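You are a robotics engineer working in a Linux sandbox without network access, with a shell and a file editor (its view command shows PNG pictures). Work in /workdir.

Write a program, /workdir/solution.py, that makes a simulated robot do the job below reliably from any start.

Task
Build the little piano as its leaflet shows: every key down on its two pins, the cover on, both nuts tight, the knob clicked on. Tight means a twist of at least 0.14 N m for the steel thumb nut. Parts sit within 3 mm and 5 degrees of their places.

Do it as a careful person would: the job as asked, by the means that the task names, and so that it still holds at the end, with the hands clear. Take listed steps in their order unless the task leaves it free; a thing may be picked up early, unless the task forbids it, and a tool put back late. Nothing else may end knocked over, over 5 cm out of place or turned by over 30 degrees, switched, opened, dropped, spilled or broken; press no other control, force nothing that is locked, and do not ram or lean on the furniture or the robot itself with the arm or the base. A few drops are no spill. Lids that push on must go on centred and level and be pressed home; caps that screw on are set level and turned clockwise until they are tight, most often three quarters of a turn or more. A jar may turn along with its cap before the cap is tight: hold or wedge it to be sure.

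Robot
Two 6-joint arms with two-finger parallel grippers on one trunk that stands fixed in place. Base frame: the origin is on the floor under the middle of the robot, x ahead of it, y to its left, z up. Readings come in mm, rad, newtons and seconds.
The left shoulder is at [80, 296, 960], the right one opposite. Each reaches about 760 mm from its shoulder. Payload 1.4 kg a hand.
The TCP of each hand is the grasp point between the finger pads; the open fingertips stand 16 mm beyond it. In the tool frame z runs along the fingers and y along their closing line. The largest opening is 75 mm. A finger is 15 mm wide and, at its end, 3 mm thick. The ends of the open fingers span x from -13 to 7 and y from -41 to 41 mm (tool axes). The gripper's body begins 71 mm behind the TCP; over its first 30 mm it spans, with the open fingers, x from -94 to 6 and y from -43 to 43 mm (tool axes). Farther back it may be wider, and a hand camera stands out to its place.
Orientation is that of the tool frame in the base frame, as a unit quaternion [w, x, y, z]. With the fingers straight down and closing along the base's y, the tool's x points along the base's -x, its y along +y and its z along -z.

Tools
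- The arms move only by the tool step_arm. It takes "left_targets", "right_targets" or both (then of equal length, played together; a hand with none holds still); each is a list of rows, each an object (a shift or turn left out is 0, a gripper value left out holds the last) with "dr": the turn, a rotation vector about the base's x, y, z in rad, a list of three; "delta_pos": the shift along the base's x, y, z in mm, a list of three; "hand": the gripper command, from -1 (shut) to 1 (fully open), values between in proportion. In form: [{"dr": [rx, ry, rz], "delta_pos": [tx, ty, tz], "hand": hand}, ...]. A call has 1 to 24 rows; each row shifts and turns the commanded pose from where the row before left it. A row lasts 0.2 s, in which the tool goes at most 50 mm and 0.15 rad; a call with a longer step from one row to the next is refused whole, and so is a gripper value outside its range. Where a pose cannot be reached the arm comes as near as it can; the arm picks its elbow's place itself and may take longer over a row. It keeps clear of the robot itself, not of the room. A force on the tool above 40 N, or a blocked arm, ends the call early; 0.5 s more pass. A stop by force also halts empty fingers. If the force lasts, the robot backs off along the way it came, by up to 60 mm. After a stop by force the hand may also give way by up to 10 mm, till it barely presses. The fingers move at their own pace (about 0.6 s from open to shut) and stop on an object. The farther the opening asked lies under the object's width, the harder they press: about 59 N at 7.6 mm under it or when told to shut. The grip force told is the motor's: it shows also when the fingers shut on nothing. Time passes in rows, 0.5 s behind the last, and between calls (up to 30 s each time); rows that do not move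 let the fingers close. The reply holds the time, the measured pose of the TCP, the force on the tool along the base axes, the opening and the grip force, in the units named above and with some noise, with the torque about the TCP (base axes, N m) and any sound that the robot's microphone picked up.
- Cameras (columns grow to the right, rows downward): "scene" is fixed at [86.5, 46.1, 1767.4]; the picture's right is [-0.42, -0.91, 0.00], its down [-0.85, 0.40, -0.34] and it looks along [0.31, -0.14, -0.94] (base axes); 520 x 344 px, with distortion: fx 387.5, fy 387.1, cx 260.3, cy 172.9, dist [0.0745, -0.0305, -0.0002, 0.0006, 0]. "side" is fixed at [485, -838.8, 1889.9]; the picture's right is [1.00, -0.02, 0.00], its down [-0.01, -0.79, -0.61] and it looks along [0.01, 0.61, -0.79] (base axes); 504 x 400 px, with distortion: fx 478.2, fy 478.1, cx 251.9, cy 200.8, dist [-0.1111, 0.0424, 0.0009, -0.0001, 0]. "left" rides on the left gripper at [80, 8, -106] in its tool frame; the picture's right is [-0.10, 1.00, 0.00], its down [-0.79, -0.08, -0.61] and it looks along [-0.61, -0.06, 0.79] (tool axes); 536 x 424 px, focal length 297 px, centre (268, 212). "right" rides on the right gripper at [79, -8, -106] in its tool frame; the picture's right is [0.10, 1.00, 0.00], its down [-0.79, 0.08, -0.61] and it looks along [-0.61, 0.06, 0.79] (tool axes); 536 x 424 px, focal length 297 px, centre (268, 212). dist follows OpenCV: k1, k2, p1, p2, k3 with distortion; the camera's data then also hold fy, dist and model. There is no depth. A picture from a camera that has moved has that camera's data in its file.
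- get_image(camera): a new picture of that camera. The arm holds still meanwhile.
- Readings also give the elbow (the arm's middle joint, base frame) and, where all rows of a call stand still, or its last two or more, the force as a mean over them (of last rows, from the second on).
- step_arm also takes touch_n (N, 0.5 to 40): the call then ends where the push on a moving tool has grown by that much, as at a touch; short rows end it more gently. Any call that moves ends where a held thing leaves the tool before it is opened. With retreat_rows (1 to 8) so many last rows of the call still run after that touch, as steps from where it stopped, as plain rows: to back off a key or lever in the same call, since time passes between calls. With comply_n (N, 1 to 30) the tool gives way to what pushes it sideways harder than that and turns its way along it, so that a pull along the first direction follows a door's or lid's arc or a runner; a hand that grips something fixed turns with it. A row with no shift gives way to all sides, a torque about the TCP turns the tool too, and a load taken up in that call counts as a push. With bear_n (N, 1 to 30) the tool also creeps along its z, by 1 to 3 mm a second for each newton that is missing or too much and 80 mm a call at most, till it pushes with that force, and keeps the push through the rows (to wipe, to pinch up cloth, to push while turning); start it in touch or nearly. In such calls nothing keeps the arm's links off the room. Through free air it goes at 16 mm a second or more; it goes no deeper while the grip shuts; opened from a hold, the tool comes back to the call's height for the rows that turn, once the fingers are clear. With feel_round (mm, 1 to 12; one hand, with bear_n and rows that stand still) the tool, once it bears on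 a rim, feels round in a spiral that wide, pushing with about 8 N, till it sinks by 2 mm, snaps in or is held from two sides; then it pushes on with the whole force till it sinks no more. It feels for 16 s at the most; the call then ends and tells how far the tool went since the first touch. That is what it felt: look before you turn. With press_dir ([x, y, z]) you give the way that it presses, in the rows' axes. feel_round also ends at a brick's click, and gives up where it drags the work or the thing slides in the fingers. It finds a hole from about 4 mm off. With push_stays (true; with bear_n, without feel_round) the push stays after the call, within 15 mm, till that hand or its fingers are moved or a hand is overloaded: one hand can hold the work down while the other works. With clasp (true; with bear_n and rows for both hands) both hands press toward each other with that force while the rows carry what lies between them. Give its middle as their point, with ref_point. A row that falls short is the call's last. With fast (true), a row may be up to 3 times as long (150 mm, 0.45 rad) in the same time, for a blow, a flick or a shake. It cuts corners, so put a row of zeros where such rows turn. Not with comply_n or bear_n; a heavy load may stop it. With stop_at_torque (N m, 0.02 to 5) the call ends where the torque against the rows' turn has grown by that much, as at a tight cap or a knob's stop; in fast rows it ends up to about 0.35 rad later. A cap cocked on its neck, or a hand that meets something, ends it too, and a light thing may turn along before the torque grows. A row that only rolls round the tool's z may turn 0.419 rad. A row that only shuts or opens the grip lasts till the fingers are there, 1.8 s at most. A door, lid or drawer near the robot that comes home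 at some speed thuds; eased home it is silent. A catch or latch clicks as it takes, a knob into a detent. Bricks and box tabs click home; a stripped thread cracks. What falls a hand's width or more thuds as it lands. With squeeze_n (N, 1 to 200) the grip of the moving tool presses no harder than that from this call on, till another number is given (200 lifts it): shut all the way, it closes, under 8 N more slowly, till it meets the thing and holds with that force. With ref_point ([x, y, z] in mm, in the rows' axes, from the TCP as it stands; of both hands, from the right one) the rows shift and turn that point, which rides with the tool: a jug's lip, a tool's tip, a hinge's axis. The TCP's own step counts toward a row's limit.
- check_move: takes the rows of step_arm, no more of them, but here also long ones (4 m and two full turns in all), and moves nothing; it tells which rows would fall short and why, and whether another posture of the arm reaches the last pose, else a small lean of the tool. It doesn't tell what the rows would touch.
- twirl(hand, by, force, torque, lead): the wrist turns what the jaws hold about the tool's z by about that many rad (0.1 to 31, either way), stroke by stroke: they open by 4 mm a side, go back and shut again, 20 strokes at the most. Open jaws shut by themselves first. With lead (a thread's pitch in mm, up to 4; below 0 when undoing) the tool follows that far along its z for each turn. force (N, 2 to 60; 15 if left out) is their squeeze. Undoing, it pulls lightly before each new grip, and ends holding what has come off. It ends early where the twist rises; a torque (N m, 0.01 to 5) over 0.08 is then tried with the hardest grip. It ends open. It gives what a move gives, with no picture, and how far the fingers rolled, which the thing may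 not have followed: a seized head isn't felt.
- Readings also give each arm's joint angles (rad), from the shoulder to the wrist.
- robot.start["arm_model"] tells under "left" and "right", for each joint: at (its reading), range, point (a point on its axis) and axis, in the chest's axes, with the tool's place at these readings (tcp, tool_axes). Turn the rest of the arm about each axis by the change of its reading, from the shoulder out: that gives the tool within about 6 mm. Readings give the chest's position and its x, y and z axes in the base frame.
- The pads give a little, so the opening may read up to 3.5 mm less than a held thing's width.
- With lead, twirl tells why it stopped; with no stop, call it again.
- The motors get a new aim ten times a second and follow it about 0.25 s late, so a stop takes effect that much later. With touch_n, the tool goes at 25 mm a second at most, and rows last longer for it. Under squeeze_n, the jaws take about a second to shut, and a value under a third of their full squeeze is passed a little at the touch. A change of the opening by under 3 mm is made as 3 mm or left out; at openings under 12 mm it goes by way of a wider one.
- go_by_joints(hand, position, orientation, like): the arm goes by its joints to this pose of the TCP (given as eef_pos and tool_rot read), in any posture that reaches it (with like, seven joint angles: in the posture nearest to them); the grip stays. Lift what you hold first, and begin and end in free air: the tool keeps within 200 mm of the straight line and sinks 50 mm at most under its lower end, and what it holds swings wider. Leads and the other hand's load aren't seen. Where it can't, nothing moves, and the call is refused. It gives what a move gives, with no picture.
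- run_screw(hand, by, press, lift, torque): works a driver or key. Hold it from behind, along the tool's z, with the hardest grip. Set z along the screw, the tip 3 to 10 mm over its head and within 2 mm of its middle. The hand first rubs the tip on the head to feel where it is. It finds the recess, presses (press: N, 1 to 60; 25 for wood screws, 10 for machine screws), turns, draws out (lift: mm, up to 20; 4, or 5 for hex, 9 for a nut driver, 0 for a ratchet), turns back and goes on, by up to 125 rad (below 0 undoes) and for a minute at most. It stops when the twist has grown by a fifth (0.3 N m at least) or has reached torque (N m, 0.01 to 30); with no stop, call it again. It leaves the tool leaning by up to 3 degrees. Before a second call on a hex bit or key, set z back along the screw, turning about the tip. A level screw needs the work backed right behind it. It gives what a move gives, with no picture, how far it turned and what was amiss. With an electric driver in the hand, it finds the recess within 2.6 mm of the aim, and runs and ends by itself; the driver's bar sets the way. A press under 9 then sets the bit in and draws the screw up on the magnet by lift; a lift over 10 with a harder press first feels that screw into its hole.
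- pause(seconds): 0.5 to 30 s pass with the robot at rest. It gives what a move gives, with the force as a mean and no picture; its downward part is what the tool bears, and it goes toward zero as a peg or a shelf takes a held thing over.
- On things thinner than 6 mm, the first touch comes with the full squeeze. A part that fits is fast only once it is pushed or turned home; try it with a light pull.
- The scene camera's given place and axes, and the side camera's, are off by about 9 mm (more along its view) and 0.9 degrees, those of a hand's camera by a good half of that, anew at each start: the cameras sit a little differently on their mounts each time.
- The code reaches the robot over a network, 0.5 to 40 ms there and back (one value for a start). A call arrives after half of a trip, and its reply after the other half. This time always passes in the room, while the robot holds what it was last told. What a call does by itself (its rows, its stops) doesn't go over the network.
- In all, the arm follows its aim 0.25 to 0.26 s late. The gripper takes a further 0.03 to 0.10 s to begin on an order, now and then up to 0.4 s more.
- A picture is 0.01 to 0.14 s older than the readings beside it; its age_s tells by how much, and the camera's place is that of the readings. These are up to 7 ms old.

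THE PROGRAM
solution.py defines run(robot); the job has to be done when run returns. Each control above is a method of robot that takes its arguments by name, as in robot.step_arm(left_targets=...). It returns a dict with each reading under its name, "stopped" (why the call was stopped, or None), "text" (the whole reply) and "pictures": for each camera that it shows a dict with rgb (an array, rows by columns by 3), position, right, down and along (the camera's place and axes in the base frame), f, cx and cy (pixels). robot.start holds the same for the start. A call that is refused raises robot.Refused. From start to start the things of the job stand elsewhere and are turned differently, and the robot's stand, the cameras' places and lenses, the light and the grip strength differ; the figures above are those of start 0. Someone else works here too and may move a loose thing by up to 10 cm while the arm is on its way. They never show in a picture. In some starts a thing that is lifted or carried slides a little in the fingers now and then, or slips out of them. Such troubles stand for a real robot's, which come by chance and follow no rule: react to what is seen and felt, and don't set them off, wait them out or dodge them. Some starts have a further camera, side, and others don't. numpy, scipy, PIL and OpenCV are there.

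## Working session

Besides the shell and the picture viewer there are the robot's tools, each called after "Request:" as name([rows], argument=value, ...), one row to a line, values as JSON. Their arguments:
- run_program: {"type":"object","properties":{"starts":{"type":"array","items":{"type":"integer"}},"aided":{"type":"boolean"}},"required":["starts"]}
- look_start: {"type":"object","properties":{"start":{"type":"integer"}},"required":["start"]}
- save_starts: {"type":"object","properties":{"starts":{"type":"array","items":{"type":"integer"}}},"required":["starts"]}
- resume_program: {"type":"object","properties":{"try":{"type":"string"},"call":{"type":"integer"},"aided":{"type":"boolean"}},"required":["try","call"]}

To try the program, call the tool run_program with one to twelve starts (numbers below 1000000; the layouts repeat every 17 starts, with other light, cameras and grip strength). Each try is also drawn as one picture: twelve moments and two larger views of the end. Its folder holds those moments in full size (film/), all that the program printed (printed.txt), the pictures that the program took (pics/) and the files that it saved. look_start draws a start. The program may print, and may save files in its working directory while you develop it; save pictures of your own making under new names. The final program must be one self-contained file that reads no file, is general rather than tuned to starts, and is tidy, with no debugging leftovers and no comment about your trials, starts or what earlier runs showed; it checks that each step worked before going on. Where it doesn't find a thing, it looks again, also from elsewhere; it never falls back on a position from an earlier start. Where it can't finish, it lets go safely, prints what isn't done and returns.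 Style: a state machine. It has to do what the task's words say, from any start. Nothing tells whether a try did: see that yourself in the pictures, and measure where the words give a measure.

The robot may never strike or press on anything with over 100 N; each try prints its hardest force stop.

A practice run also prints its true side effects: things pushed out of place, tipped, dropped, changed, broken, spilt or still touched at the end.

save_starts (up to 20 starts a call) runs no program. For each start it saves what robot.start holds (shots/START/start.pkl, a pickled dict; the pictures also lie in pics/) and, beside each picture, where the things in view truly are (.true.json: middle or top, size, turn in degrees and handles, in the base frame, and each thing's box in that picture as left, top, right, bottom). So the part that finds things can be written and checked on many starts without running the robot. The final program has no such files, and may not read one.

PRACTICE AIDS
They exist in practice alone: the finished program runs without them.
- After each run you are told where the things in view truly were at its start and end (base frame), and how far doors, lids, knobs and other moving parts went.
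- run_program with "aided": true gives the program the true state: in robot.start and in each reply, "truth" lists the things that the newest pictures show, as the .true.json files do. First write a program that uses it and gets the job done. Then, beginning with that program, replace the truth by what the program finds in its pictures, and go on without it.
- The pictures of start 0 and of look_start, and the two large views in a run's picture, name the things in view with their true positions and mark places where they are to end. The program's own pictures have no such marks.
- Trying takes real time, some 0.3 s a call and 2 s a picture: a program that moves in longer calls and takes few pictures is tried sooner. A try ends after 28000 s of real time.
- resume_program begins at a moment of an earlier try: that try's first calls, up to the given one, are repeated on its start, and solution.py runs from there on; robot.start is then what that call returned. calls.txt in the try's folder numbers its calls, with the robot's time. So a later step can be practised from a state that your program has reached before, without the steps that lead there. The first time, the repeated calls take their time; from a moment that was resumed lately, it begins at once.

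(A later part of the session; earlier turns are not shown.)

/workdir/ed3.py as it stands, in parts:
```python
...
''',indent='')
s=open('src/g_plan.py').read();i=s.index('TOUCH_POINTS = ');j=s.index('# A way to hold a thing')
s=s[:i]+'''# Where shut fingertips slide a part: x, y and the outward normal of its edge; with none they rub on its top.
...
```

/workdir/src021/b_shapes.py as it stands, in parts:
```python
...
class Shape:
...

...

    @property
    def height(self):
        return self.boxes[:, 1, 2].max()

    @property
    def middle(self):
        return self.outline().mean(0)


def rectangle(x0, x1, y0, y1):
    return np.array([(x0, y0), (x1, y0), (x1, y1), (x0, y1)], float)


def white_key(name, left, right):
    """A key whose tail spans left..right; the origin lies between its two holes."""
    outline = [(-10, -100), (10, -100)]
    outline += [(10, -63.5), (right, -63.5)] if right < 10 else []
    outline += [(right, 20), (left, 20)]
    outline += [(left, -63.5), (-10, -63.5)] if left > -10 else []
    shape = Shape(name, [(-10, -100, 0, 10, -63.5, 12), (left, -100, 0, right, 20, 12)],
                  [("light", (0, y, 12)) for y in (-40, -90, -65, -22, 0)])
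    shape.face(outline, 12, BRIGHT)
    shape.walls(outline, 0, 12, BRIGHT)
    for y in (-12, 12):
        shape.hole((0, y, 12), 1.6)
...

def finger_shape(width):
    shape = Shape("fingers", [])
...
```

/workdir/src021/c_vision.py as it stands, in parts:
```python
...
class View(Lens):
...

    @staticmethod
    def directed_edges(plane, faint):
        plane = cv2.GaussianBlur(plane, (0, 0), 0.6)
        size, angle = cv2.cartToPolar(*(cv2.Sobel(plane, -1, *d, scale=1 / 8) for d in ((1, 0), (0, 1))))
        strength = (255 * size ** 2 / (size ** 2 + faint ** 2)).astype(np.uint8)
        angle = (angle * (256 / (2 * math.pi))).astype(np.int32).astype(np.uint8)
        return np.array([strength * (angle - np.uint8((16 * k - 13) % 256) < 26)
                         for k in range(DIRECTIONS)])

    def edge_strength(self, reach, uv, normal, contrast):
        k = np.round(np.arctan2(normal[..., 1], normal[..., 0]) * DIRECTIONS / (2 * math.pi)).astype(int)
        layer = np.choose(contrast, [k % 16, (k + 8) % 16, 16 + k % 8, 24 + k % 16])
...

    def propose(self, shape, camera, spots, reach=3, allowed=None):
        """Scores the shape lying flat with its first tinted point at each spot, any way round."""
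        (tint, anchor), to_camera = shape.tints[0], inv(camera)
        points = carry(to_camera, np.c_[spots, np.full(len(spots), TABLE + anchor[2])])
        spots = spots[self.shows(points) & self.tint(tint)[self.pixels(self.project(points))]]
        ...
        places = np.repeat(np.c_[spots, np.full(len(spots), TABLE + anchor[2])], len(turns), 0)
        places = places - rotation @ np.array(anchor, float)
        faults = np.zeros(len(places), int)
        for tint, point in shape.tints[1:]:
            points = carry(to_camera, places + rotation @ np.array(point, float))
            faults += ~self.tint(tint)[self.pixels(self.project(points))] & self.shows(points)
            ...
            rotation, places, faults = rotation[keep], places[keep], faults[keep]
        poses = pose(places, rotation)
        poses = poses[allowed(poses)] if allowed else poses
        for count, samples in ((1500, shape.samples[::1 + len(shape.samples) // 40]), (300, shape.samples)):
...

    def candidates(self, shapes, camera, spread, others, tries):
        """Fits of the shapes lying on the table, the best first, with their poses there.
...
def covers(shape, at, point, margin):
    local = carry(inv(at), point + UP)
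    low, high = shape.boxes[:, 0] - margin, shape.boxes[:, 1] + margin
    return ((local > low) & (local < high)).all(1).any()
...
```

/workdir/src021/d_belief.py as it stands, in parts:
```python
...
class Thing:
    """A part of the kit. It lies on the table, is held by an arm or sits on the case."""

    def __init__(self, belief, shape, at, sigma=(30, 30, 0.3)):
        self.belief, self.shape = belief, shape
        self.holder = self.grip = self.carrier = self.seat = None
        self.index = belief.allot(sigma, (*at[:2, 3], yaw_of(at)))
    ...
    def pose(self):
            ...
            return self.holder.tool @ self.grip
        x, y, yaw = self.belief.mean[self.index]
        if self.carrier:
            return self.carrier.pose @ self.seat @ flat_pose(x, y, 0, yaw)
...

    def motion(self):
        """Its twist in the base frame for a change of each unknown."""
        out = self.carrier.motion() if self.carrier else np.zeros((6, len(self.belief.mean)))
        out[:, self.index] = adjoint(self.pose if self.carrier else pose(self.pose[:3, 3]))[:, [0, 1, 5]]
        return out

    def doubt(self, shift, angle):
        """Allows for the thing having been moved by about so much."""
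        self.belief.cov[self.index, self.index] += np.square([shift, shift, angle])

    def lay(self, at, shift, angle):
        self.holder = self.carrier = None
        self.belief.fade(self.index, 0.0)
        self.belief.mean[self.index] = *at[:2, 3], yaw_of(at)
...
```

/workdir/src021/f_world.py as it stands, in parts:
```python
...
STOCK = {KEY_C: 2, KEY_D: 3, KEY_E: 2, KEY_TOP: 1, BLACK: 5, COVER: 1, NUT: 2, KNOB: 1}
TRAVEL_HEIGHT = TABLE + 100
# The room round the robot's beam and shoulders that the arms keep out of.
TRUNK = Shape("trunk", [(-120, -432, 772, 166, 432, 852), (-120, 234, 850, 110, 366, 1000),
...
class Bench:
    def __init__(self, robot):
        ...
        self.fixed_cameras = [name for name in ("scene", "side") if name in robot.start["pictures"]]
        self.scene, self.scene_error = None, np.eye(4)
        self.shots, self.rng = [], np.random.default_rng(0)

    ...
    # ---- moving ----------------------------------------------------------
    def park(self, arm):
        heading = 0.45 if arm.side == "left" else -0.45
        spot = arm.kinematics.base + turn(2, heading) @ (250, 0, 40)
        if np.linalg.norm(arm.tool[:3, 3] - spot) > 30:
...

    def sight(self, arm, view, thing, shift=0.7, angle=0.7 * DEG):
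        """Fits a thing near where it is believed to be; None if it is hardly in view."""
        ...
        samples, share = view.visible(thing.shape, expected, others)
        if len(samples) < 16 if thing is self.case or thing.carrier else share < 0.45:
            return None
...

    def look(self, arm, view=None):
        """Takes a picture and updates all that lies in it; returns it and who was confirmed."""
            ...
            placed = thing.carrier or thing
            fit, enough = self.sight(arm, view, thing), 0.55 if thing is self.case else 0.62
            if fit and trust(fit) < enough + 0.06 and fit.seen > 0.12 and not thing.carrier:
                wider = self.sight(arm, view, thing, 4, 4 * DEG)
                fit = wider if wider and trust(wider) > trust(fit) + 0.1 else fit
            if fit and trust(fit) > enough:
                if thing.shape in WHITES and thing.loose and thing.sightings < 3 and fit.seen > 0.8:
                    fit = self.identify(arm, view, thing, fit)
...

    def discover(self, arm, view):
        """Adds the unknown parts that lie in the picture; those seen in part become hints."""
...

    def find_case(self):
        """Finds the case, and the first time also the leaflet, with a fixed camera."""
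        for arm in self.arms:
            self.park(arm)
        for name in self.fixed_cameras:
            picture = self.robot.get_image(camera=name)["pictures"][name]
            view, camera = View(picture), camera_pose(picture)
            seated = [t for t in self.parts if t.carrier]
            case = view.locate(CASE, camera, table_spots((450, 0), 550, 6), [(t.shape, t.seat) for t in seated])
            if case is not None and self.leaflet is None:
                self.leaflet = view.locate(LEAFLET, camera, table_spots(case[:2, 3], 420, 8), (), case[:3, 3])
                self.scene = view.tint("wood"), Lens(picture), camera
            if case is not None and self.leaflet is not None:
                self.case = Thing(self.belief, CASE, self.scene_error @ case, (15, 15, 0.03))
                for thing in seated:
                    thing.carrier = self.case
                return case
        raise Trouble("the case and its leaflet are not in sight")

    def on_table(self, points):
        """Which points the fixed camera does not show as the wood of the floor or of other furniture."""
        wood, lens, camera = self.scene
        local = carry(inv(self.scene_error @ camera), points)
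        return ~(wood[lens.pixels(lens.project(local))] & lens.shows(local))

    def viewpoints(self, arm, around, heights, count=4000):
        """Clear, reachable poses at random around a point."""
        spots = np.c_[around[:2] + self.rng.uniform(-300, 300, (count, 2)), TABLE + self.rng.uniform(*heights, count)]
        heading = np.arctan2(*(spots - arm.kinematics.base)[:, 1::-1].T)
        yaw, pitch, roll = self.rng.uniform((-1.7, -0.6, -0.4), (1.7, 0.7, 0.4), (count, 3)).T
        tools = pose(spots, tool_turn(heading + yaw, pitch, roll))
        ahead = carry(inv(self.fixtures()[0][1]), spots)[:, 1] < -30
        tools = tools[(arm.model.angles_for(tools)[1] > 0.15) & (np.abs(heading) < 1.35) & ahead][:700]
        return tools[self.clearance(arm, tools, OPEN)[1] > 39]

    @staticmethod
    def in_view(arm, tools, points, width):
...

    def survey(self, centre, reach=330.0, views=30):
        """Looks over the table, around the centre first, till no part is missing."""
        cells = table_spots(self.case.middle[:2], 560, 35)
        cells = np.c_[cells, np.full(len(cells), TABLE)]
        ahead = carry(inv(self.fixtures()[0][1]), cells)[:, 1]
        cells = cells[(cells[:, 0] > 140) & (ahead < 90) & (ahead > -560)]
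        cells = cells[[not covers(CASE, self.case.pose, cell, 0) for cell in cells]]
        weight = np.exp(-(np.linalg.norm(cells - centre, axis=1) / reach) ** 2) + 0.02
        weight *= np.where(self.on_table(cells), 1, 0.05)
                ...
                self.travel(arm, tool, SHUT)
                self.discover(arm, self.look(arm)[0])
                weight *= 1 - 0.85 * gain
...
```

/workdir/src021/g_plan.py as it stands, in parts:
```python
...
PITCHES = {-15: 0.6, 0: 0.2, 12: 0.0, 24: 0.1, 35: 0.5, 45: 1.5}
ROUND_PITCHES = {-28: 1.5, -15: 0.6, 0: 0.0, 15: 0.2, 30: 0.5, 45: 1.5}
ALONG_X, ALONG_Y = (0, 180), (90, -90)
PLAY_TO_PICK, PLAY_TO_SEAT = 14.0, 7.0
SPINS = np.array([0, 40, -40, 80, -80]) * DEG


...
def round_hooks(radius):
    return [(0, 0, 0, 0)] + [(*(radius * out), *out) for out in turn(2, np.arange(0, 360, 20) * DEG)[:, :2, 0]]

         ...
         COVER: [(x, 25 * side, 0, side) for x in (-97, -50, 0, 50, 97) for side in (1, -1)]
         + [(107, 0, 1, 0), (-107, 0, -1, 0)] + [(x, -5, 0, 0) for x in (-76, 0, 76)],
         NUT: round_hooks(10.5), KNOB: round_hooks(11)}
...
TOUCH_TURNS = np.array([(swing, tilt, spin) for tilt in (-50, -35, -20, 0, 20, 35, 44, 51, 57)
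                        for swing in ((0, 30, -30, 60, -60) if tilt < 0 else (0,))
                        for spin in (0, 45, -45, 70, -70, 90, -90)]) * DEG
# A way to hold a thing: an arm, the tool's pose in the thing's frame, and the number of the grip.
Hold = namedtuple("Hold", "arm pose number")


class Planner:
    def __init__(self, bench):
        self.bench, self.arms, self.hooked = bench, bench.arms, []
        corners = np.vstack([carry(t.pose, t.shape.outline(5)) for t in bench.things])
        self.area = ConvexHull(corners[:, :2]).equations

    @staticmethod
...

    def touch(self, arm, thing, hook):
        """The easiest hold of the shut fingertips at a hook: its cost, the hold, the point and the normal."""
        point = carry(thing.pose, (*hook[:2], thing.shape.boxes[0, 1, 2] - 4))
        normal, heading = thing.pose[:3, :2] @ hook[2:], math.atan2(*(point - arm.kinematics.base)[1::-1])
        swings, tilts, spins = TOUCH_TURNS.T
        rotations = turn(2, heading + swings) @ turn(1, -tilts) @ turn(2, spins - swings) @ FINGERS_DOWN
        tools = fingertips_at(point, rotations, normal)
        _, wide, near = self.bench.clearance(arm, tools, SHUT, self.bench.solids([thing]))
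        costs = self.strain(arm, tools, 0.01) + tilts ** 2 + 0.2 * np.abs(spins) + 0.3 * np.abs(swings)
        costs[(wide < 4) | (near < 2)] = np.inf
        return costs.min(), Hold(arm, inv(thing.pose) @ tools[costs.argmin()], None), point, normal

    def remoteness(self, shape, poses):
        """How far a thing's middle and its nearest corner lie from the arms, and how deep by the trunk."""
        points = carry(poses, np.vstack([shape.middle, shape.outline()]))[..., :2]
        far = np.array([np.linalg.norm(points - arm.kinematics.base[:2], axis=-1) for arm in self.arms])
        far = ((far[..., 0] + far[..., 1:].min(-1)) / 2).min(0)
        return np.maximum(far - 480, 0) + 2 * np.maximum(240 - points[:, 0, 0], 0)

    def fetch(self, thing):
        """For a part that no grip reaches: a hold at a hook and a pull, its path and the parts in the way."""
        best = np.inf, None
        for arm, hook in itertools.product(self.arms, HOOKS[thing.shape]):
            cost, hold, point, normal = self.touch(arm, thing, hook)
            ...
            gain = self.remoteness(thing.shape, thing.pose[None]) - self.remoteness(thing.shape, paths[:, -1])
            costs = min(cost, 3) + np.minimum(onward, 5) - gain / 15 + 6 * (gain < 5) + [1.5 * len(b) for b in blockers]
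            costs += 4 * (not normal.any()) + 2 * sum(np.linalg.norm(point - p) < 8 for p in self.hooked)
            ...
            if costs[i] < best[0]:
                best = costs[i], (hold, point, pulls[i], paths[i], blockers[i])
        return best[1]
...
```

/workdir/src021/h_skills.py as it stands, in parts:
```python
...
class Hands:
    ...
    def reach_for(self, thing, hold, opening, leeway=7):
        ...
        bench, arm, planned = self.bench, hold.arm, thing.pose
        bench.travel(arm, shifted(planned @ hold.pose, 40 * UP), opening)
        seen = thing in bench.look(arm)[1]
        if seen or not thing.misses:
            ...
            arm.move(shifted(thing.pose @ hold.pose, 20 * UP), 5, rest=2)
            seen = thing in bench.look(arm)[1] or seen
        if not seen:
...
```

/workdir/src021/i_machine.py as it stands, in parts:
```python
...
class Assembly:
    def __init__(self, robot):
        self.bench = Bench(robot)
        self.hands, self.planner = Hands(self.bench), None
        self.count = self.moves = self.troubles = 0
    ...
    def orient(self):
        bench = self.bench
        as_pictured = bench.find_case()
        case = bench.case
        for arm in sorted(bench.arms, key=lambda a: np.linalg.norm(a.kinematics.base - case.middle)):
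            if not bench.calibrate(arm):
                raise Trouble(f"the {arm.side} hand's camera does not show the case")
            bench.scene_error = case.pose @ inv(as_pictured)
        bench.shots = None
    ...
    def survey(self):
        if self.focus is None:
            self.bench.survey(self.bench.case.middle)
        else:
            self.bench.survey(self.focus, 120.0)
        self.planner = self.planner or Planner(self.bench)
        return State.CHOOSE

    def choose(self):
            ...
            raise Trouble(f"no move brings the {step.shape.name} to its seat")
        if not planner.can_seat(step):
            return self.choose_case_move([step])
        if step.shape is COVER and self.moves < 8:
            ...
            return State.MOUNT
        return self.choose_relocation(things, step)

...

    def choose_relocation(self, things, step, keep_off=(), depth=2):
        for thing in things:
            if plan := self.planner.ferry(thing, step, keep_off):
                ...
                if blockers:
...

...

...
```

View /workdir/v/a.png

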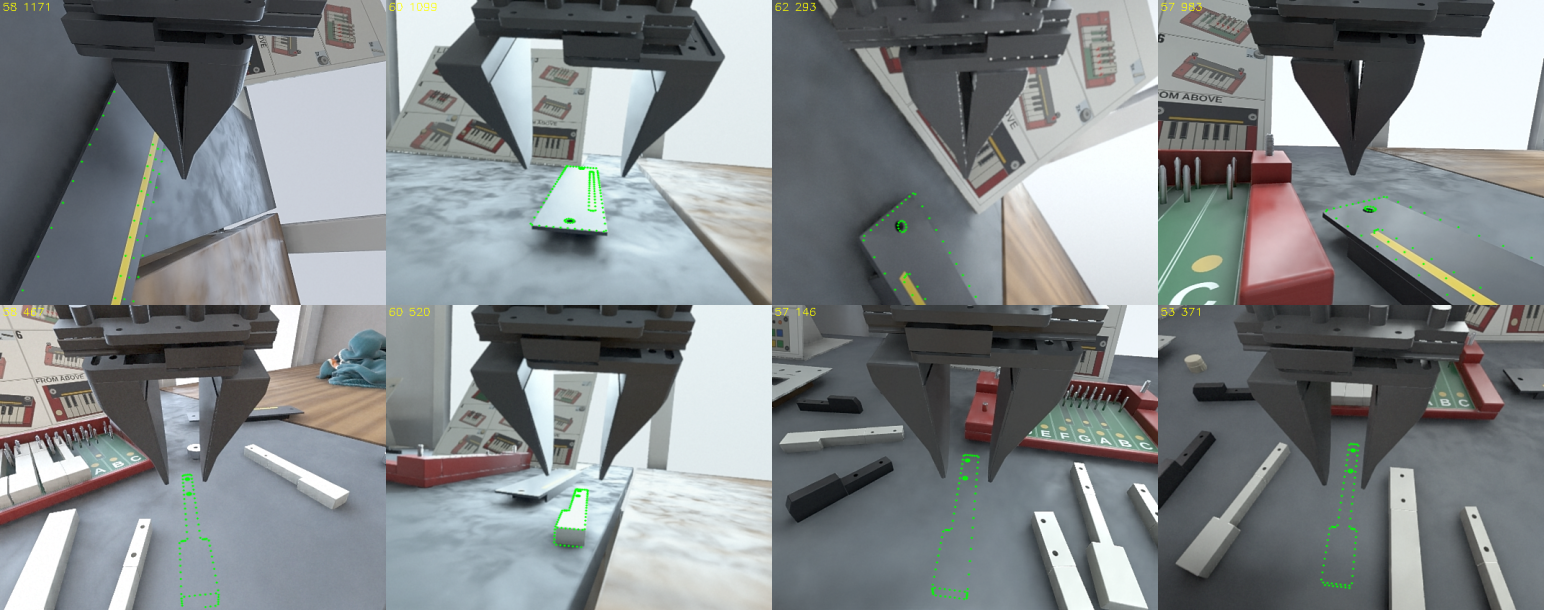

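```bash
cd /workdir && cat sub.py
cat > ed6.py <<'EOF'
from sub import *
D,C,F,G,H,I,B='src/d_belief.py','src/c_vision.py','src/f_world.py','src/g_plan.py','src/h_skills.py','src/i_machine.py','src/b_shapes.py'
# ---- things that lie askew
sub(D,'''"""A part of the kit. It lies on the table, is held by an arm or sits on the case."""''','''"""A part of the kit. It lies on the table, flat or askew, is held by an arm or sits on the case."""''')
sub(D,"self.holder = self.grip = self.carrier = self.seat = None","self.holder = self.grip = self.carrier = self.seat = self.fallen = None")
sub(D,'''        x, y, yaw = self.belief.mean[self.index]
''','''        if self.askew:
            return self.fallen @ twist_pose(self.belief.mean[self.index])
        x, y, yaw = self.belief.mean[self.index]
''')
sub(D,'''    def motion(self):
        """Its twist in the base frame for a change of each unknown."""
        out = self.carrier.motion() if self.carrier else np.zeros((6, len(self.belief.mean)))
        out[:, self.index] = adjoint(self.pose if self.carrier else pose(self.pose[:3, 3]))[:, [0, 1, 5]]
        return out

    def doubt(self, shift, angle):
        """Allows for the thing having been moved by about so much."""
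        self.belief.cov[self.index, self.index] += np.square([shift, shift, angle])

    def lay(self, at, shift, angle):
        self.holder = self.carrier = None
''','''    @property
    def askew(self):
        return self.fallen is not None

    def motion(self):
        """Its twist in the base frame for a change of each unknown."""
        out = self.carrier.motion() if self.carrier else np.zeros((6, len(self.belief.mean)))
        screws = adjoint(self.pose if self.carrier or self.askew else pose(self.pose[:3, 3]))
        out[:, self.index] = screws if self.askew else screws[:, [0, 1, 5]]
        return out

    def doubt(self, shift, angle):
        """Allows for the thing having been moved by about so much."""
        sigma = np.repeat((shift, angle), 3) if self.askew else (shift, shift, angle)
        self.belief.cov[self.index, self.index] += np.square(sigma)

    def topple(self, at):
        """Takes it to lie near a pose that is not flat on the table."""
        self.fallen, self.index = at, self.belief.allot([12] * 3 + [0.25] * 3)

    def lay(self, at, shift, angle):
        self.holder = self.carrier = self.fallen = None
        self.index = self.index[:3]
''')
# ---- vision
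sub(C,'''    def propose(self, shape, camera, spots, reach=3, allowed=None):
        """Scores the shape lying flat with its first tinted point at each spot, any way round."""
        (tint, anchor), to_camera = shape.tints[0], inv(camera)
''','''    def propose(self, shape, camera, spots, reach=3, allowed=None, lie=np.eye(4)):
        """Scores the shape in one lie on the table with its first tinted point at each spot, any way round."""
        tints = [(name, carry(lie, point)) for name, point in shape.tints]
        (tint, anchor), to_camera = tints[0], inv(camera)
''')
sub(C,"        places = places - rotation @ np.array(anchor, float)\n","        places = places - rotation @ anchor\n")
sub(C,'''        for tint, point in shape.tints[1:]:
            points = carry(to_camera, places + rotation @ np.array(point, float))''','''        for tint, point in tints[1:]:
            points = carry(to_camera, places + rotation @ point)''')
sub(C,"        poses = pose(places, rotation)\n","        poses = pose(places, rotation) @ lie\n")
subdef(C,'candidates','''    def candidates(self, shapes, camera, spread, others, tries, fallen_at=None):
        """Fits of the shapes lying flat on the table, or askew near where they fell; the best first.

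        spread is the camera's twist covariance in the base frame.
        """
        flat = fallen_at is None
        centre, reach = (camera[:2, 3], 450) if flat else (fallen_at[:2], 150)
        spots = table_spots(centre, reach, 3.0 if shapes[0].turns else 1.5)
        proposals = [(score, shape, at) for shape in shapes for lie in ([np.eye(4)] if flat else shape.lies())
                     for at, score in zip(*self.propose(shape, camera, spots, lie=lie))]
        tried, found = [], []
        for score, shape, at in sorted(proposals, key=lambda p: -p[0]):
            if score < 0.35 or len(tried) >= tries:
                break
            middle = carry(at, shape.middle)
            if any(shape is s and np.linalg.norm(middle - m) < 14 and (at[:3, :3] * r).sum() > 2.8 for s, m, r in tried):
                continue
            if any(covers(s, camera @ place, carry(at, shape.core), 2 * flat) for s, place in others):
                continue
            tried.append((shape, middle, at[:3, :3]))
            to_part = adjoint(inv(at))
            doubt = to_part @ spread @ to_part.T + flat_spread(shape, 3, 3 * DEG)
            if not flat:
                doubt += tumbled_spread(shape, inv(camera) @ at)
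            fit = self.fit(shape, inv(camera) @ at, doubt, others)
            if fit:
                found.append((shape, fit))
        return sorted(found, key=lambda f: -merit(f[1]))
''',4)
sub(C,"    local = carry(inv(at), point + UP)\n","    local = carry(inv(at), point)\n")
open(C,'a').write('''

def tumbled_spread(shape, at):
    """The twist covariance of a thing, at a pose before the camera, whose tilt and distance are vague."""
    about, sight = adjoint(pose(shape.core)), np.r_[8 * unit(inv(at)[:3, 3] - shape.core), NOWHERE]
    return about @ spread_of(1, 0.13) @ about.T + np.outer(sight, sight)
''')
sub(B,'''        return self.outline().mean(0)
''','''        return self.outline().mean(0)

    @property
    def core(self):
        return self.middle + self.height / 2 * UP

    def lies(self):
        """Some of the ways in which it may rest on other things."""
        slopes = [0, 16, -16] if self.turns else [0]
        return [pose(height * UP, turn(int(self is COVER), slope * DEG)) @ pose(-self.middle)
                for height in (8, 20, 32) for slope in slopes]
''')
# ---- bench
sub(F,'''TRAVEL_HEIGHT = TABLE + 100
''','''CARRY_HEIGHT, TRAVEL_HEIGHT = TABLE + 58, TABLE + 100
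PARK_HEADINGS = (0.45, 1.05, -0.1)
''')
sub(F,"        self.scene, self.scene_error = None, np.eye(4)\n","        self.scene, self.scene_error, self.as_pictured, self.searches = None, np.eye(4), None, 0\n")
sub(F,'''    def park(self, arm):
        heading = 0.45 if arm.side == "left" else -0.45
''','''    def park(self, arm, outward=PARK_HEADINGS[0]):
        heading = outward if arm.side == "left" else -outward
''')
subdef(F,'lifted','''    @staticmethod
    def over(tool, height):
        """The pose at a height over a tool pose; close to the beam it stands off from that."""
        return shifted(tool, height * UP + (min(height * np.interp(tool[0, 3], (175, 205), (0.6, 0)), 30), 0, 0))

    def lifted(self, arm, tool, height):
        """Joint angles over a pose, as near to the height as the arm reaches."""
        heights = np.linspace(0, max(height - tool[2, 3], 0), 6)
        q, room = arm.model.angles_for(np.array([self.over(tool, h) for h in heights]))
        return q[:max(1, np.argmin(np.r_[np.minimum.accumulate(room[1:]) > 0.02, False]) + 1)]
''',4)
subdef(F,'fly','''    def ways(self, arm, goal):
        """Ways to a goal as joint angles up, across and down, the plainest first; a load goes low if it can."""
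        close = np.linalg.norm(pose_twist(inv(arm.tool) @ goal) * [1, 1, 1, 150, 150, 150]) < 25
        low = [(CARRY_HEIGHT, CARRY_HEIGHT), (CARRY_HEIGHT, TRAVEL_HEIGHT)] if arm.held else []
        for heights in [(0, 0)] if close else low + [(TRAVEL_HEIGHT, TRAVEL_HEIGHT)]:
            up, down = self.lifted(arm, arm.tool, heights[0]), self.lifted(arm, goal, heights[1])
            yield up, self.route(arm, [up[-1], down[-1]]), down
        drawn_in = [self.drawn_in(arm, q) for q in (up[-1], down[-1])]
        for via in (drawn_in[:1], drawn_in[1:], drawn_in):
            yield up, self.route(arm, [up[-1]] + via + [down[-1]]), down

    def fly(self, arm, goal, width=None):
        """Goes up, over to the goal by the clearest of a few routes, and down to it."""
        best = -np.inf, None
        for k, way in enumerate(self.ways(arm, goal)):
            tools = arm.model.tool(Stance(way[1], 0.0))
            room, wide, near = self.clearance(arm, tools, arm.width, self.solids([arm.held]), arm.load())
            merit = min(wide.min(), near.min() + (4 if arm.held else 10), 20) - 1.5 * k
            if merit > best[0]:
                best = merit, way
            if merit >= 20 - 1.5 * k:
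                break
        up, across, down = best[1]
        if not arm.play(list(up[2::2]) + list(across) + list(down[::-1][1:]), width, rest=2):
            raise Trouble(f"the {arm.side} arm was stopped on its way")
        if arm.model.tool(Stance(down[-1], 0.0))[2, 3] > goal[2, 3] + 12:
            arm.aim = arm.aim + 0.6 * (arm.stance.q - arm.aim)
''',4)
sub(F,'''    def sight(self, arm, view, thing, shift=0.7, angle=0.7 * DEG):''','''    def sight(self, arm, view, thing, least_share, shift=0.7, angle=0.7 * DEG):''')
sub(F,"if len(samples) < 16 if thing is self.case or thing.carrier else share < 0.45:","if len(samples) < 16 or share < least_share:")
sub(F,'''    def look(self, arm, view=None):''','''    def look(self, arm, view=None, wanted=None):''')
sub(F,'''            fit, enough = self.sight(arm, view, thing), 0.55 if thing is self.case else 0.62
''','''            share, enough = (0, 0.55) if thing is self.case else (0.2, 0.48) if thing is wanted else (0.45 * thing.loose, 0.62)
            fit = self.sight(arm, view, thing, share)
''')
sub(F,"wider = self.sight(arm, view, thing, 4, 4 * DEG)","wider = self.sight(arm, view, thing, share, 4, 4 * DEG)")
sub(F,"if fit and trust(fit) < enough + 0.06 and","if fit and trust(fit) < max(enough, 0.55) + 0.06 and")
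sub(F,"if thing.shape in WHITES and thing.loose and thing.sightings < 3 and fit.seen > 0.8:","if thing.shape in WHITES and thing.loose and not thing.askew and thing.sightings < 3 and fit.seen > 0.8:")
subdef(F,'discover','''    def discover(self, arm, view, fallen_at=None):
        """Adds the unknown parts that lie in the picture, flat or else askew near where one fell."""
        self.parts = [t for t in self.parts if not t.loose or t.misses < 2]
        motion = arm.model.camera_motion(arm.stance)
        spread = motion @ self.belief.cov @ motion.T
        for shapes, tries in ((WHITES, 28), ((BLACK,), 10), ((COVER,), 4), ((NUT,), 6), ((KNOB,), 4)):
            if set(shapes) & set(self.missing()):
                for shape, fit in view.candidates(shapes, arm.camera, spread, self.hiding(arm.camera), tries):
                    self.admit(arm, shape, fit)
        known = [t.shape for t in self.parts]
        for shape in STOCK if fallen_at is not None else ():
            if known.count(shape) < STOCK[shape]:
                for _, fit in view.candidates([shape], arm.camera, spread, self.hiding(arm.camera), 24, fallen_at):
                    if self.admit(arm, shape, fit, True):
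                        break

    def admit(self, arm, shape, fit, askew=False):
        """Takes a good fit in a free place for a part, and a fair one for a hint."""
        at = arm.camera @ fit.pose
        points = carry(at, [shape.core] + [(x, y, shape.height / 2) for _, (x, y, _) in shape.tints])
        taken = any(covers(s, place, p, 0) for s, place in self.solids() + self.fixtures() for p in points)
        feet = carry(at, shape.outline())[:, 2] - TABLE
        if taken or fit.seen < 0.3 or trust(fit) < 0.6 or not self.on_patch(points[0], 40) or askew and feet.min() < -5:
            return False
        near = np.linalg.norm(points[0] - arm.camera[:3, 3]) < 400
        if trust(fit) > 0.68 and fit.seen > 0.8 and fit.holes > 0.25 and near and (feet.max() > 5 or not askew):
            self.parts.append(Thing(self.belief, shape, at))
            if askew:
                self.parts[-1].topple(at)
            self.note(arm, self.parts[-1], fit)
            return True
        if trust(fit) > 0.66 or shape is COVER:
            self.hints.append((shape, at))
        return False
''',4)
subdef(F,'find_case','''    def find_case(self):
        """Finds the case with a fixed camera, the arms standing aside in one way after another."""
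        for _ in PARK_HEADINGS:
            for arm in self.arms:
                self.park(arm, PARK_HEADINGS[self.searches % len(PARK_HEADINGS)])
            self.searches += 1
            if any(self.spot_case(name) for name in self.fixed_cameras):
                return
        raise Trouble("the case and its leaflet are not in sight")

    def spot_case(self, name):
        """Looks for the case, and the first time also for the leaflet, in a picture of a fixed camera."""
        picture = self.robot.get_image(camera=name)["pictures"][name]
        view, camera = View(picture), camera_pose(picture)
        seated = [t for t in self.parts if t.carrier]
        case = view.locate(CASE, camera, table_spots((450, 0), 550, 6), [(t.shape, t.seat) for t in seated])
        if case is not None and self.leaflet is None:
            self.leaflet = view.locate(LEAFLET, camera, table_spots(case[:2, 3], 420, 8), (), case[:3, 3])
            self.scene = view.tint("wood"), Lens(picture), camera
        if case is None or self.leaflet is None:
            return False
        self.case, self.as_pictured = Thing(self.belief, CASE, self.scene_error @ case, (15, 15, 0.03)), case
        for thing in seated:
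            thing.carrier = self.case
        return True

    def before_leaflet(self, points):
        """How far points lie to the right of the leaflet's middle, and how far before its foot."""
        local = carry(inv(self.scene_error @ self.leaflet), points)
        return local[..., 0], -local[..., 1]

    def on_patch(self, points, margin=0.0):
        """Which points lie on this kit's patch of the table."""
        aside, before = self.before_leaflet(points)
        return np.maximum(np.abs(aside) - 520, np.abs(before - 220) - 320).clip(140 - points[..., 0]) < margin
''',4)
sub(F,'''        ahead = carry(inv(self.fixtures()[0][1]), spots)[:, 1] < -30
        tools = tools[(arm.model.angles_for(tools)[1] > 0.15) & (np.abs(heading) < 1.35) & ahead][:700]''','''        aside, before = self.before_leaflet(spots)
        clear = (before > np.where(np.abs(aside) < 480, 30, 160)) & (np.abs(heading) < 1.35)
        tools = tools[(arm.model.angles_for(tools)[1] > 0.15) & clear][:700]''')
sub(F,'''    def survey(self, centre, reach=330.0, views=30):
        """Looks over the table, around the centre first, till no part is missing."""
        cells = table_spots(self.case.middle[:2], 560, 35)
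        cells = np.c_[cells, np.full(len(cells), TABLE)]
        ahead = carry(inv(self.fixtures()[0][1]), cells)[:, 1]
        cells = cells[(cells[:, 0] > 140) & (ahead < 90) & (ahead > -560)]
        cells = cells[[not covers(CASE, self.case.pose, cell, 0) for cell in cells]]
''','''    def survey(self, lost_at=None, views=30):
        """Looks over the table, first around the case or where a part was lost, till no part is missing."""
        centre, reach = (self.case.middle, 330) if lost_at is None else (lost_at, 120)
        cells = table_spots(self.case.middle[:2], 700, 35)
        cells = np.c_[cells, np.full(len(cells), TABLE)]
        cells = cells[self.on_patch(cells)]
        if lost_at is None:
            cells = cells[[not covers(CASE, self.case.pose, cell + UP, 0) for cell in cells]]
''')
sub(F,"self.discover(arm, self.look(arm)[0])","self.discover(arm, self.look(arm)[0], lost_at)")
# ---- machine
sub(I,'''        as_pictured = bench.find_case()
        case = bench.case
        for arm in sorted(bench.arms, key=lambda a: np.linalg.norm(a.kinematics.base - case.middle)):''','''        bench.find_case()
        for arm in sorted(bench.arms, key=lambda a: np.linalg.norm(a.kinematics.base - bench.case.middle)):''')
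sub(I,"bench.scene_error = case.pose @ inv(as_pictured)","bench.scene_error = bench.case.pose @ inv(bench.as_pictured)")
sub(I,'''        if self.focus is None:
            self.bench.survey(self.bench.case.middle)
        else:
            self.bench.survey(self.focus, 120.0)
        self.planner = self.planner or Planner(self.bench)
''','''        self.bench.survey(self.focus)
        self.planner.widen_area()
''')
sub(I,"self.hands, self.planner = Hands(self.bench), None","self.hands, self.planner = Hands(self.bench), Planner(self.bench)")
sub(I,'''        if not planner.can_seat(step):
            return self.choose_case_move([step])''','''        if fallen := [t for t in self.bench.parts if t.askew and t.sightings]:
            return self.choose_relocation(fallen[:1], step if fallen[0].shape is step.shape else None)
        if not planner.can_seat(step):
            return self.choose_case_move([step])''')
subdef(I,'choose_relocation','''    def choose_relocation(self, things, step, keep_off=(), depth=2):
        """Carries one of the things elsewhere, or hooks it, or first clears away what hinders that."""
        for thing in things:
            if plan := self.planner.ferry(thing, step, keep_off):
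                self.plan = thing, *plan
                return State.FERRY
        for thing in things if depth else ():
            pull = self.planner.fetch(thing)
            if (pull is None or pull.rubs) and (neighbours := self.planner.neighbours(thing)):
                with contextlib.suppress(Trouble):
                    return self.choose_relocation(neighbours, None, [(ELBOW_ROOM, pose(thing.middle))], 0)
            if pull and pull.blockers:
                return self.choose_relocation(pull.blockers, None, [(thing.shape, at) for at in pull.path], depth - 1)
            if pull:
                self.plan = thing, pull.hold, pull.shift, pull.path
                self.planner.hooked.append(pull.point)
                return State.FETCH
        raise Trouble(f"the {things[0].shape.name} is out of reach")
''',4)
sub(I,"if not tight or (off or 0) > 3:","if not tight or (off or 0) > 5.5:")
sub(I,'''        if self.troubles > 10 or self.planner is None or state is State.TIGHTEN and not holding:
            self.failure = self.failure or trouble
''','''        if self.troubles > (2 if state is State.ORIENT else 10) or state is State.TIGHTEN and not holding:
            self.failure = self.failure or trouble
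        if state in (State.ORIENT, State.SURVEY) and not self.failure:
            return state
''')
# ---- planner
sub(G,"ROUND_PITCHES = {-28: 1.5, -15: 0.6, 0: 0.0, 15: 0.2, 30: 0.5, 45: 1.5}","ROUND_PITCHES = {-42: 2.5, -30: 1.5, -15: 0.6, 0: 0.0, 15: 0.2, 30: 0.5, 45: 1.5}")
sub(G,"SPINS = np.array([0, 40, -40, 80, -80]) * DEG\n","SPINS = np.array([0, 40, -40, 20, -20, 60, -60, 80, -80]) * DEG\nELBOW_ROOM = Shape(\"elbow room\", [(-130, -130, 0, 130, 130, 1)])\n")
sub(G,"return [(0, 0, 0, 0)] + [(*(radius * out), *out) for out in turn(2, np.arange(0, 360, 20) * DEG)[:, :2, 0]]","return [(*(radius * out), *out) for out in turn(2, np.arange(0, 360, 12) * DEG)[:, :2, 0]]")
sub(G,"         + [(107, 0, 1, 0), (-107, 0, -1, 0)] + [(x, -5, 0, 0) for x in (-76, 0, 76)],","         + [(107 * side, y, side, 0) for y in (-19, 0, 19) for side in (1, -1)] + [(x, -5, 0, 0) for x in (-76, 0, 76)],")
sub(G,"for swing in ((0, 30, -30, 60, -60) if tilt < 0 else (0,))","for swing in ((0, 30, -30, 60, -60) if tilt < 0 else (0, 12, -12, 24, -24, 40, -40) if tilt else (0,))")
sub(G,'''Hold = namedtuple("Hold", "arm pose number")
''','''Hold = namedtuple("Hold", "arm pose number")
# A way to slide a thing: a hold at a point of it, the shift, the thing's likely path and the parts in that path.
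Pull = namedtuple("Pull", "hold point shift path blockers rubs")
''')
sub(G,'''        corners = np.vstack([carry(t.pose, t.shape.outline(5)) for t in bench.things])
        self.area = ConvexHull(corners[:, :2]).equations
''','''        self.corners, self.area = [], None

    def widen_area(self):
        """Takes the table to be free and sound wherever the kit has been seen to lie, and in between."""
        self.corners += [carry(t.pose, t.shape.outline(5))[:, :2] for t in self.bench.things if t.sightings]
        self.area = ConvexHull(np.vstack(self.corners)).equations
''')
subdef(G,'touch','''    def touch(self, arm, thing, hook):
        """The best hold of the shut fingertips at a hook: its cost, the hold, the point and the normal."""
        point = carry(thing.pose, (*hook[:2], 10 if thing.shape is COVER or not any(hook[2:]) else 5))
        normal, heading = thing.pose[:3, :2] @ hook[2:], math.atan2(*(point - arm.kinematics.base)[1::-1])
        swings, tilts, spins = TOUCH_TURNS.T
        rotations = turn(2, heading + swings) @ turn(1, -tilts) @ turn(2, spins - swings * (tilts < 0)) @ FINGERS_DOWN
        tools, slopes = fingertips_at(point, rotations, normal), overhang(rotations, normal)
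        edge = np.cross(UP, normal)
        tools = shifted(tools, (6 * (slopes < 1) * (rotations[..., 2] @ edge))[:, None] * edge)
        costs = self.strain(arm, tools, 0.01)
        usable = np.isfinite(costs) & (slopes < (np.inf if thing.shape.turns else 0.6))
        _, wide, near = self.bench.clearance(arm, tools[usable], SHUT, self.bench.solids([thing]))
        usable[usable] = (wide > 4) & (near > 2)
        costs = np.minimum(costs, 1.5) + 0.5 * tilts ** 2 + 0.1 * np.abs(spins) + 0.3 * np.abs(swings) + slopes
        costs[~usable] = np.inf
        return costs.min(), Hold(arm, inv(thing.pose) @ tools[costs.argmin()], None), point, normal

    def neighbours(self, thing):
        """The loose parts close beside a thing, the nearest first."""
        gaps = {t: outline_gaps(thing.shape, thing.pose[None], [(t.shape, t.pose)])[0]
                for t in self.bench.parts if t.loose and t is not thing}
        return sorted((t for t in gaps if gaps[t] < 60), key=gaps.get)
''',4)
sub(G,'''"""For a part that no grip reaches: a hold at a hook and a pull, its path and the parts in the way."""''','''"""The best pull for a part that no grip reaches, or None."""''')
sub(G,"costs = min(cost, 3) + np.minimum(onward, 5)","costs = cost + np.minimum(onward, 5)")
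sub(G,"best = costs[i], (hold, point, pulls[i], paths[i], blockers[i])","best = costs[i], Pull(hold, point, pulls[i], paths[i], blockers[i], not normal.any())")
sub(B,'''def finger_shape(width):''','''def overhang(rotations, normal):
    """How steeply (0 to 2.5) the shut fingers lean over an upright face that their tips are set against."""
    ridges = np.vstack([outline[[1, 5]] - outline[[2, 4]] for outline in finger_outlines(0)])
    ridges = ridges @ np.swapaxes(rotations, -1, -2)
    return np.clip((-(ridges @ normal) / np.maximum(ridges[..., 2], 1e-3)).max(-1), 0, 2.5)


def finger_shape(width):''')
# ---- hands
sub(H,'''        bench.travel(arm, shifted(planned @ hold.pose, 40 * UP), opening)
        seen = thing in bench.look(arm)[1]''','''        bench.travel(arm, bench.over(planned @ hold.pose, 40), opening)
        seen = thing in bench.look(arm, wanted=thing)[1]''')
sub(H,"seen = thing in bench.look(arm)[1] or seen","seen = thing in bench.look(arm, wanted=thing)[1] or seen")
EOF
python ed6.py && cat > bed2.py <<'EOF'
from bed import *
LY=pickle.load(open('/workdir/v/layouts.pkl','rb'))
SH={s.name:s for s in STOCK}
_make=make
def make(n,seed=None):
    rng=np.random.default_rng(seed);b=Bench(Fake(n));T=truth(n)
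    tc=[t for t in T if 'case' in t['name']][0];b.case=Thing(b.belief,CASE,truepose(tc,CASE));b.case.sightings=1
    if n in LY:
        _,parts,case,leaf=max(LY[n][::-1],key=lambda e:len(e[1]));E=b.case.pose@inv(case);b.leaflet=E@leaf
        for s,at in parts: b.parts.append(Thing(b.belief,SH[s],E@at))
    else: b.leaflet=pickle.load(open(f'/workdir/v/leaf{n}.pkl','rb'))
    for t in b.parts: t.sightings=1
    W=[KEY_C,KEY_D,KEY_E,KEY_C,KEY_D,KEY_D,KEY_E,KEY_TOP]
    for t in T:
        s={'black piano key':BLACK,'grey key cover':COVER,'steel thumb nut':NUT,'white piano key':KEY_D}.get(t['name'])
        if s and all(np.linalg.norm(p.middle[:2]-t['centre'][:2])>15 for p in b.parts):
            if s is KEY_D: s=[w for w in rng.permutation(W) if w in b.missing()][0]
            b.parts.append(Thing(b.belief,s,truepose(t,s)));b.parts[-1].sightings=1
    P=Planner(b);P.widen_area()
    while b.missing():
        s=b.missing()[0];at=flat_pose(*rng.uniform((150,-550),(700,550)),TABLE,rng.uniform(0,6.3))
        if P.inside(s,at[None])[0] and outline_gaps(s,at[None],b.solids())[0]>25: b.parts.append(Thing(b.belief,s,at));b.parts[-1].sightings=1
    if seed is not None:
        for a in b.arms:
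            for ix in (a.model.offset,a.model.footing): b.belief.mean[ix]=b.belief.first_sigma[ix]*rng.standard_normal(6)*.6
    return b,P
EOF
cat > t5.py <<'EOF'
from bed2 import *
for n in [int(x) for x in sys.argv[2:]] or range(17):
    b,P=make(n,None if sys.argv[1]=='-' else n+int(sys.argv[1]));m=Assembly.__new__(Assembly);m.bench=b;m.planner=P;m.count=m.moves=0;t0=time.time();out=[]
    for it in range(90):
        try: s=m.choose()
        except Trouble as e: out.append(f'!!{m.count} {e}');break
        p=m.plan
        if s is State.FINISH: break
        if s is State.MOUNT: p[0].sit(b.case,m.step.seat);b.marks+=[p[0]]*(p[0].shape in WHITES);m.count+=1;m.moves=0;out.append(p[1].arm.side[0].upper())
        if s is State.FERRY: p[0].lay(p[2],1,.01);out.append('f' if p[0].shape is m.step.shape else 'c')
        if s is State.FETCH:
            T=p[0].pose@p[1].pose;pt=carry(inv(p[3][0]),P.hooked[-1]);h=min(HOOKS[p[0].shape],key=lambda h:np.linalg.norm(h[:2]-pt[:2]))
            o=overhang(T[None,:3,:3],p[0].pose[:3,:2]@h[2:])[0] if any(h[2:]) else 9
            p[0].lay(p[3][-1],1,.01);out.append(f"<{p[0].shape.name[:3]}{180-tilt_of(p[1].pose)/DEG:.0f} {pt[0]:.0f},{pt[1]:.0f} o{o:.1f}>")
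        if s is State.MOVE_CASE: out.append(f'M({np.linalg.norm(carry(p[1],CASE.middle)-b.case.middle):.0f},{wrap(yaw_of(p[1])-yaw_of(b.case.pose))/DEG:.0f})');b.case.lay(p[1],1,.01)
    print(n,''.join(out),round(time.time()-t0),flush=True)
EOF
(timeout 550 python t5.py - 0 1 2 3 4 5 6 7 8 > v/p1.txt 2>&1 & timeout 550 python t5.py - 9 10 11 12 13 14 15 16 > v/p2.txt 2>&1; wait); cat v/p1.txt v/p2.txt
```

```text
def sub(f,a,b,n=1):
    f='/workdir/src/'+f if not f.startswith(('/','exp')) else f
    s=open(f).read();assert s.count(a)>=1,(f,a);open(f,'w').write(s.replace(a,b) if n==0 else s.replace(a,b,n))
def subdef(f,name,new,indent='    '):
    """replace a whole def"""
    import re
    f='/workdir/src/'+f;L=open(f).read().split('\n');i=[k for k,l in enumerate(L) if l.startswith(f'{indent}def {name}(')];assert len(i)==1,(name,i);i=i[0];j=i+1
    while j<len(L) and (not L[j].strip() or L[j].startswith(indent+' ')): j+=1
    while not L[j-1].strip(): j-=1
    if L[i-1].strip().startswith('@'): i-=1
    L[i:j]=new.strip('\n').split('\n') if new else []
    s='\n'.join(L)
    if not new: s=s.replace('\n\n\n'+indent+'def','\n\n'+indent+'def') if indent else s.replace('\n\n\n\n\n','\n\n\n')
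    open(f,'w').write(s)
Traceback (most recent call last):
  File "/workdir/t5.py", line 1, in <module>
    from bed2 import *
ModuleNotFoundError: No module named 'bed2'
Traceback (most recent call last):
  File "/workdir/t5.py", line 1, in <module>
    from bed2 import *
ModuleNotFoundError: No module named 'bed2'Traceback (most recent call last):
  File "/workdir/ed6.py", line 4, in <module>
    sub(D,'''"""A part of the kit. It lies on the table, is held by an arm or sits on the case."""''','''"""A part of the kit. It lies on the table, flat or askew, is held by an arm or sits on the case."""''')
    ~~~^^^^^^^^^^^^^^^^^^^^^^^^^^^^^^^^^^^^^^^^^^^^^^^^^^^^^^^^^^^^^^^^^^^^^^^^^^^^^^^^^^^^^^^^^^^^^^^^^^^^^^^^^^^^^^^^^^^^^^^^^^^^^^^^^^^^^^^^^^^^^^^^^^^^^^^^^^^^^^^^^^^^^^^^^^^^^^^^^^^^^^^^^^^^^^^^^^^^^^^^^^
  File "/workdir/sub.py", line 3, in sub
    s=open(f).read();assert s.count(a)>=1,(f,a);open(f,'w').write(s.replace(a,b) if n==0 else s.replace(a,b,n))
      ~~~~^^^
FileNotFoundError: [Errno 2] No such file or directory: '/workdir/src/src/d_belief.py'
```

```bash
cd /workdir && sed -i "s#'src/#'#g; s#^''',4)#''')#" ed6.py && python ed6.py && cat > bed2.py <<'EOF'
from bed import *
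LY=pickle.load(open('/workdir/v/layouts.pkl','rb'))
SH={s.name:s for s in STOCK}
_make=make
def make(n,seed=None):
    rng=np.random.default_rng(seed);b=Bench(Fake(n));T=truth(n)
    tc=[t for t in T if 'case' in t['name']][0];b.case=Thing(b.belief,CASE,truepose(tc,CASE));b.case.sightings=1
    if n in LY:
        _,parts,case,leaf=max(LY[n][::-1],key=lambda e:len(e[1]));E=b.case.pose@inv(case);b.leaflet=E@leaf
        for s,at in parts: b.parts.append(Thing(b.belief,SH[s],E@at))
    else: b.leaflet=pickle.load(open(f'/workdir/v/leaf{n}.pkl','rb'))
    for t in b.parts: t.sightings=1
    W=[KEY_C,KEY_D,KEY_E,KEY_C,KEY_D,KEY_D,KEY_E,KEY_TOP]
    for t in T:
        s={'black piano key':BLACK,'grey key cover':COVER,'steel thumb nut':NUT,'white piano key':KEY_D}.get(t['name'])
        if s and all(np.linalg.norm(p.middle[:2]-t['centre'][:2])>15 for p in b.parts):
            if s is KEY_D: s=[w for w in rng.permutation(W) if w in b.missing()][0]
            b.parts.append(Thing(b.belief,s,truepose(t,s)));b.parts[-1].sightings=1
    P=Planner(b);P.widen_area()
    while b.missing():
        s=b.missing()[0];at=flat_pose(*rng.uniform((150,-550),(700,550)),TABLE,rng.uniform(0,6.3))
        if P.inside(s,at[None])[0] and outline_gaps(s,at[None],b.solids())[0]>25: b.parts.append(Thing(b.belief,s,at));b.parts[-1].sightings=1
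    if seed is not None:
        for a in b.arms:
            for ix in (a.model.offset,a.model.footing): b.belief.mean[ix]=b.belief.first_sigma[ix]*rng.standard_normal(6)*.6
    return b,P
EOF
export OMP_NUM_THREADS=1; (timeout 550 python t5.py - 0 1 2 3 4 5 6 7 8 > v/p1.txt 2>&1 & timeout 550 python t5.py - 9 10 11 12 13 14 15 16 > v/p2.txt 2>&1; wait); cat v/p1.txt v/p2.txt
```

```text
0 LLLRfLcfRRRLLLRfRfM(179,-45)LfLfLL 7
1 LRRfRRRRRLLfRfRfRM(120,15)RLRL 5
2 RRfRfRRfRfRfRRRfRfR<bla50 0,4 o9.0>fRM(63,0)RRRL 9
3 LLLLLRRRLLLfM(206,-45)LRfLfL<nut57 7,-8 o0.6>fLL 13
4 LLLRRfLfRRLLLLfRM(134,-45)RfL<nut57 5,-9 o0.4><nut57 7,-8 o0.4>fRL 7
5 LLRfLLRRLLLLfLfLM(152,-45)<cov57 -50,-25 o1.0>fLfLfLL 6
6 RRRRRfRRfRRRfRfRfRM(181,-30)<cov51 97,25 o0.6>RfLfRL 6
7 LLLfLRfLRfRLLLfLfLM(165,-30)<cov57 0,-5 o9.0><cov51 50,-25 o1.2>fLfLfLL 8
8 fRfRRfRfRfRLLfRfRfRLLM(82,-30)fLfR<nut57 3,10 o0.6>fLR 8
9 fLLLfLfLfLfLLLLfLfLfLM(184,30)fLfLRL 7
10 RRRRRRc<whi57 10,-40 o1.3>RRRfRfRfRfRfM(184,-45)RfLfRL 8
11 LLLRLRRRLLLLLM(161,-15)<cov57 107,0 o1.1>fLfLfLL 7
12 fcM(189,-30)fRLLfRRfLRLLLLLfL<cov57 0,25 o1.1>RfLfLL 42
13 LLfLfLLLfLfLLLLfLfLM(126,15)fLfLfLL 7
14 LLLRRRRRLLfRfRfRM(146,-45)<cov57 -76,-5 o9.0>c<cov57 0,25 o1.1>fLfLRL 9
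15 RLLRRfLfRRLLRfLfLM(152,-45)fRfLfRfL 8
16 RRRfRRfRfRRRRfRfRfRM(85,0)RRRR 5
```

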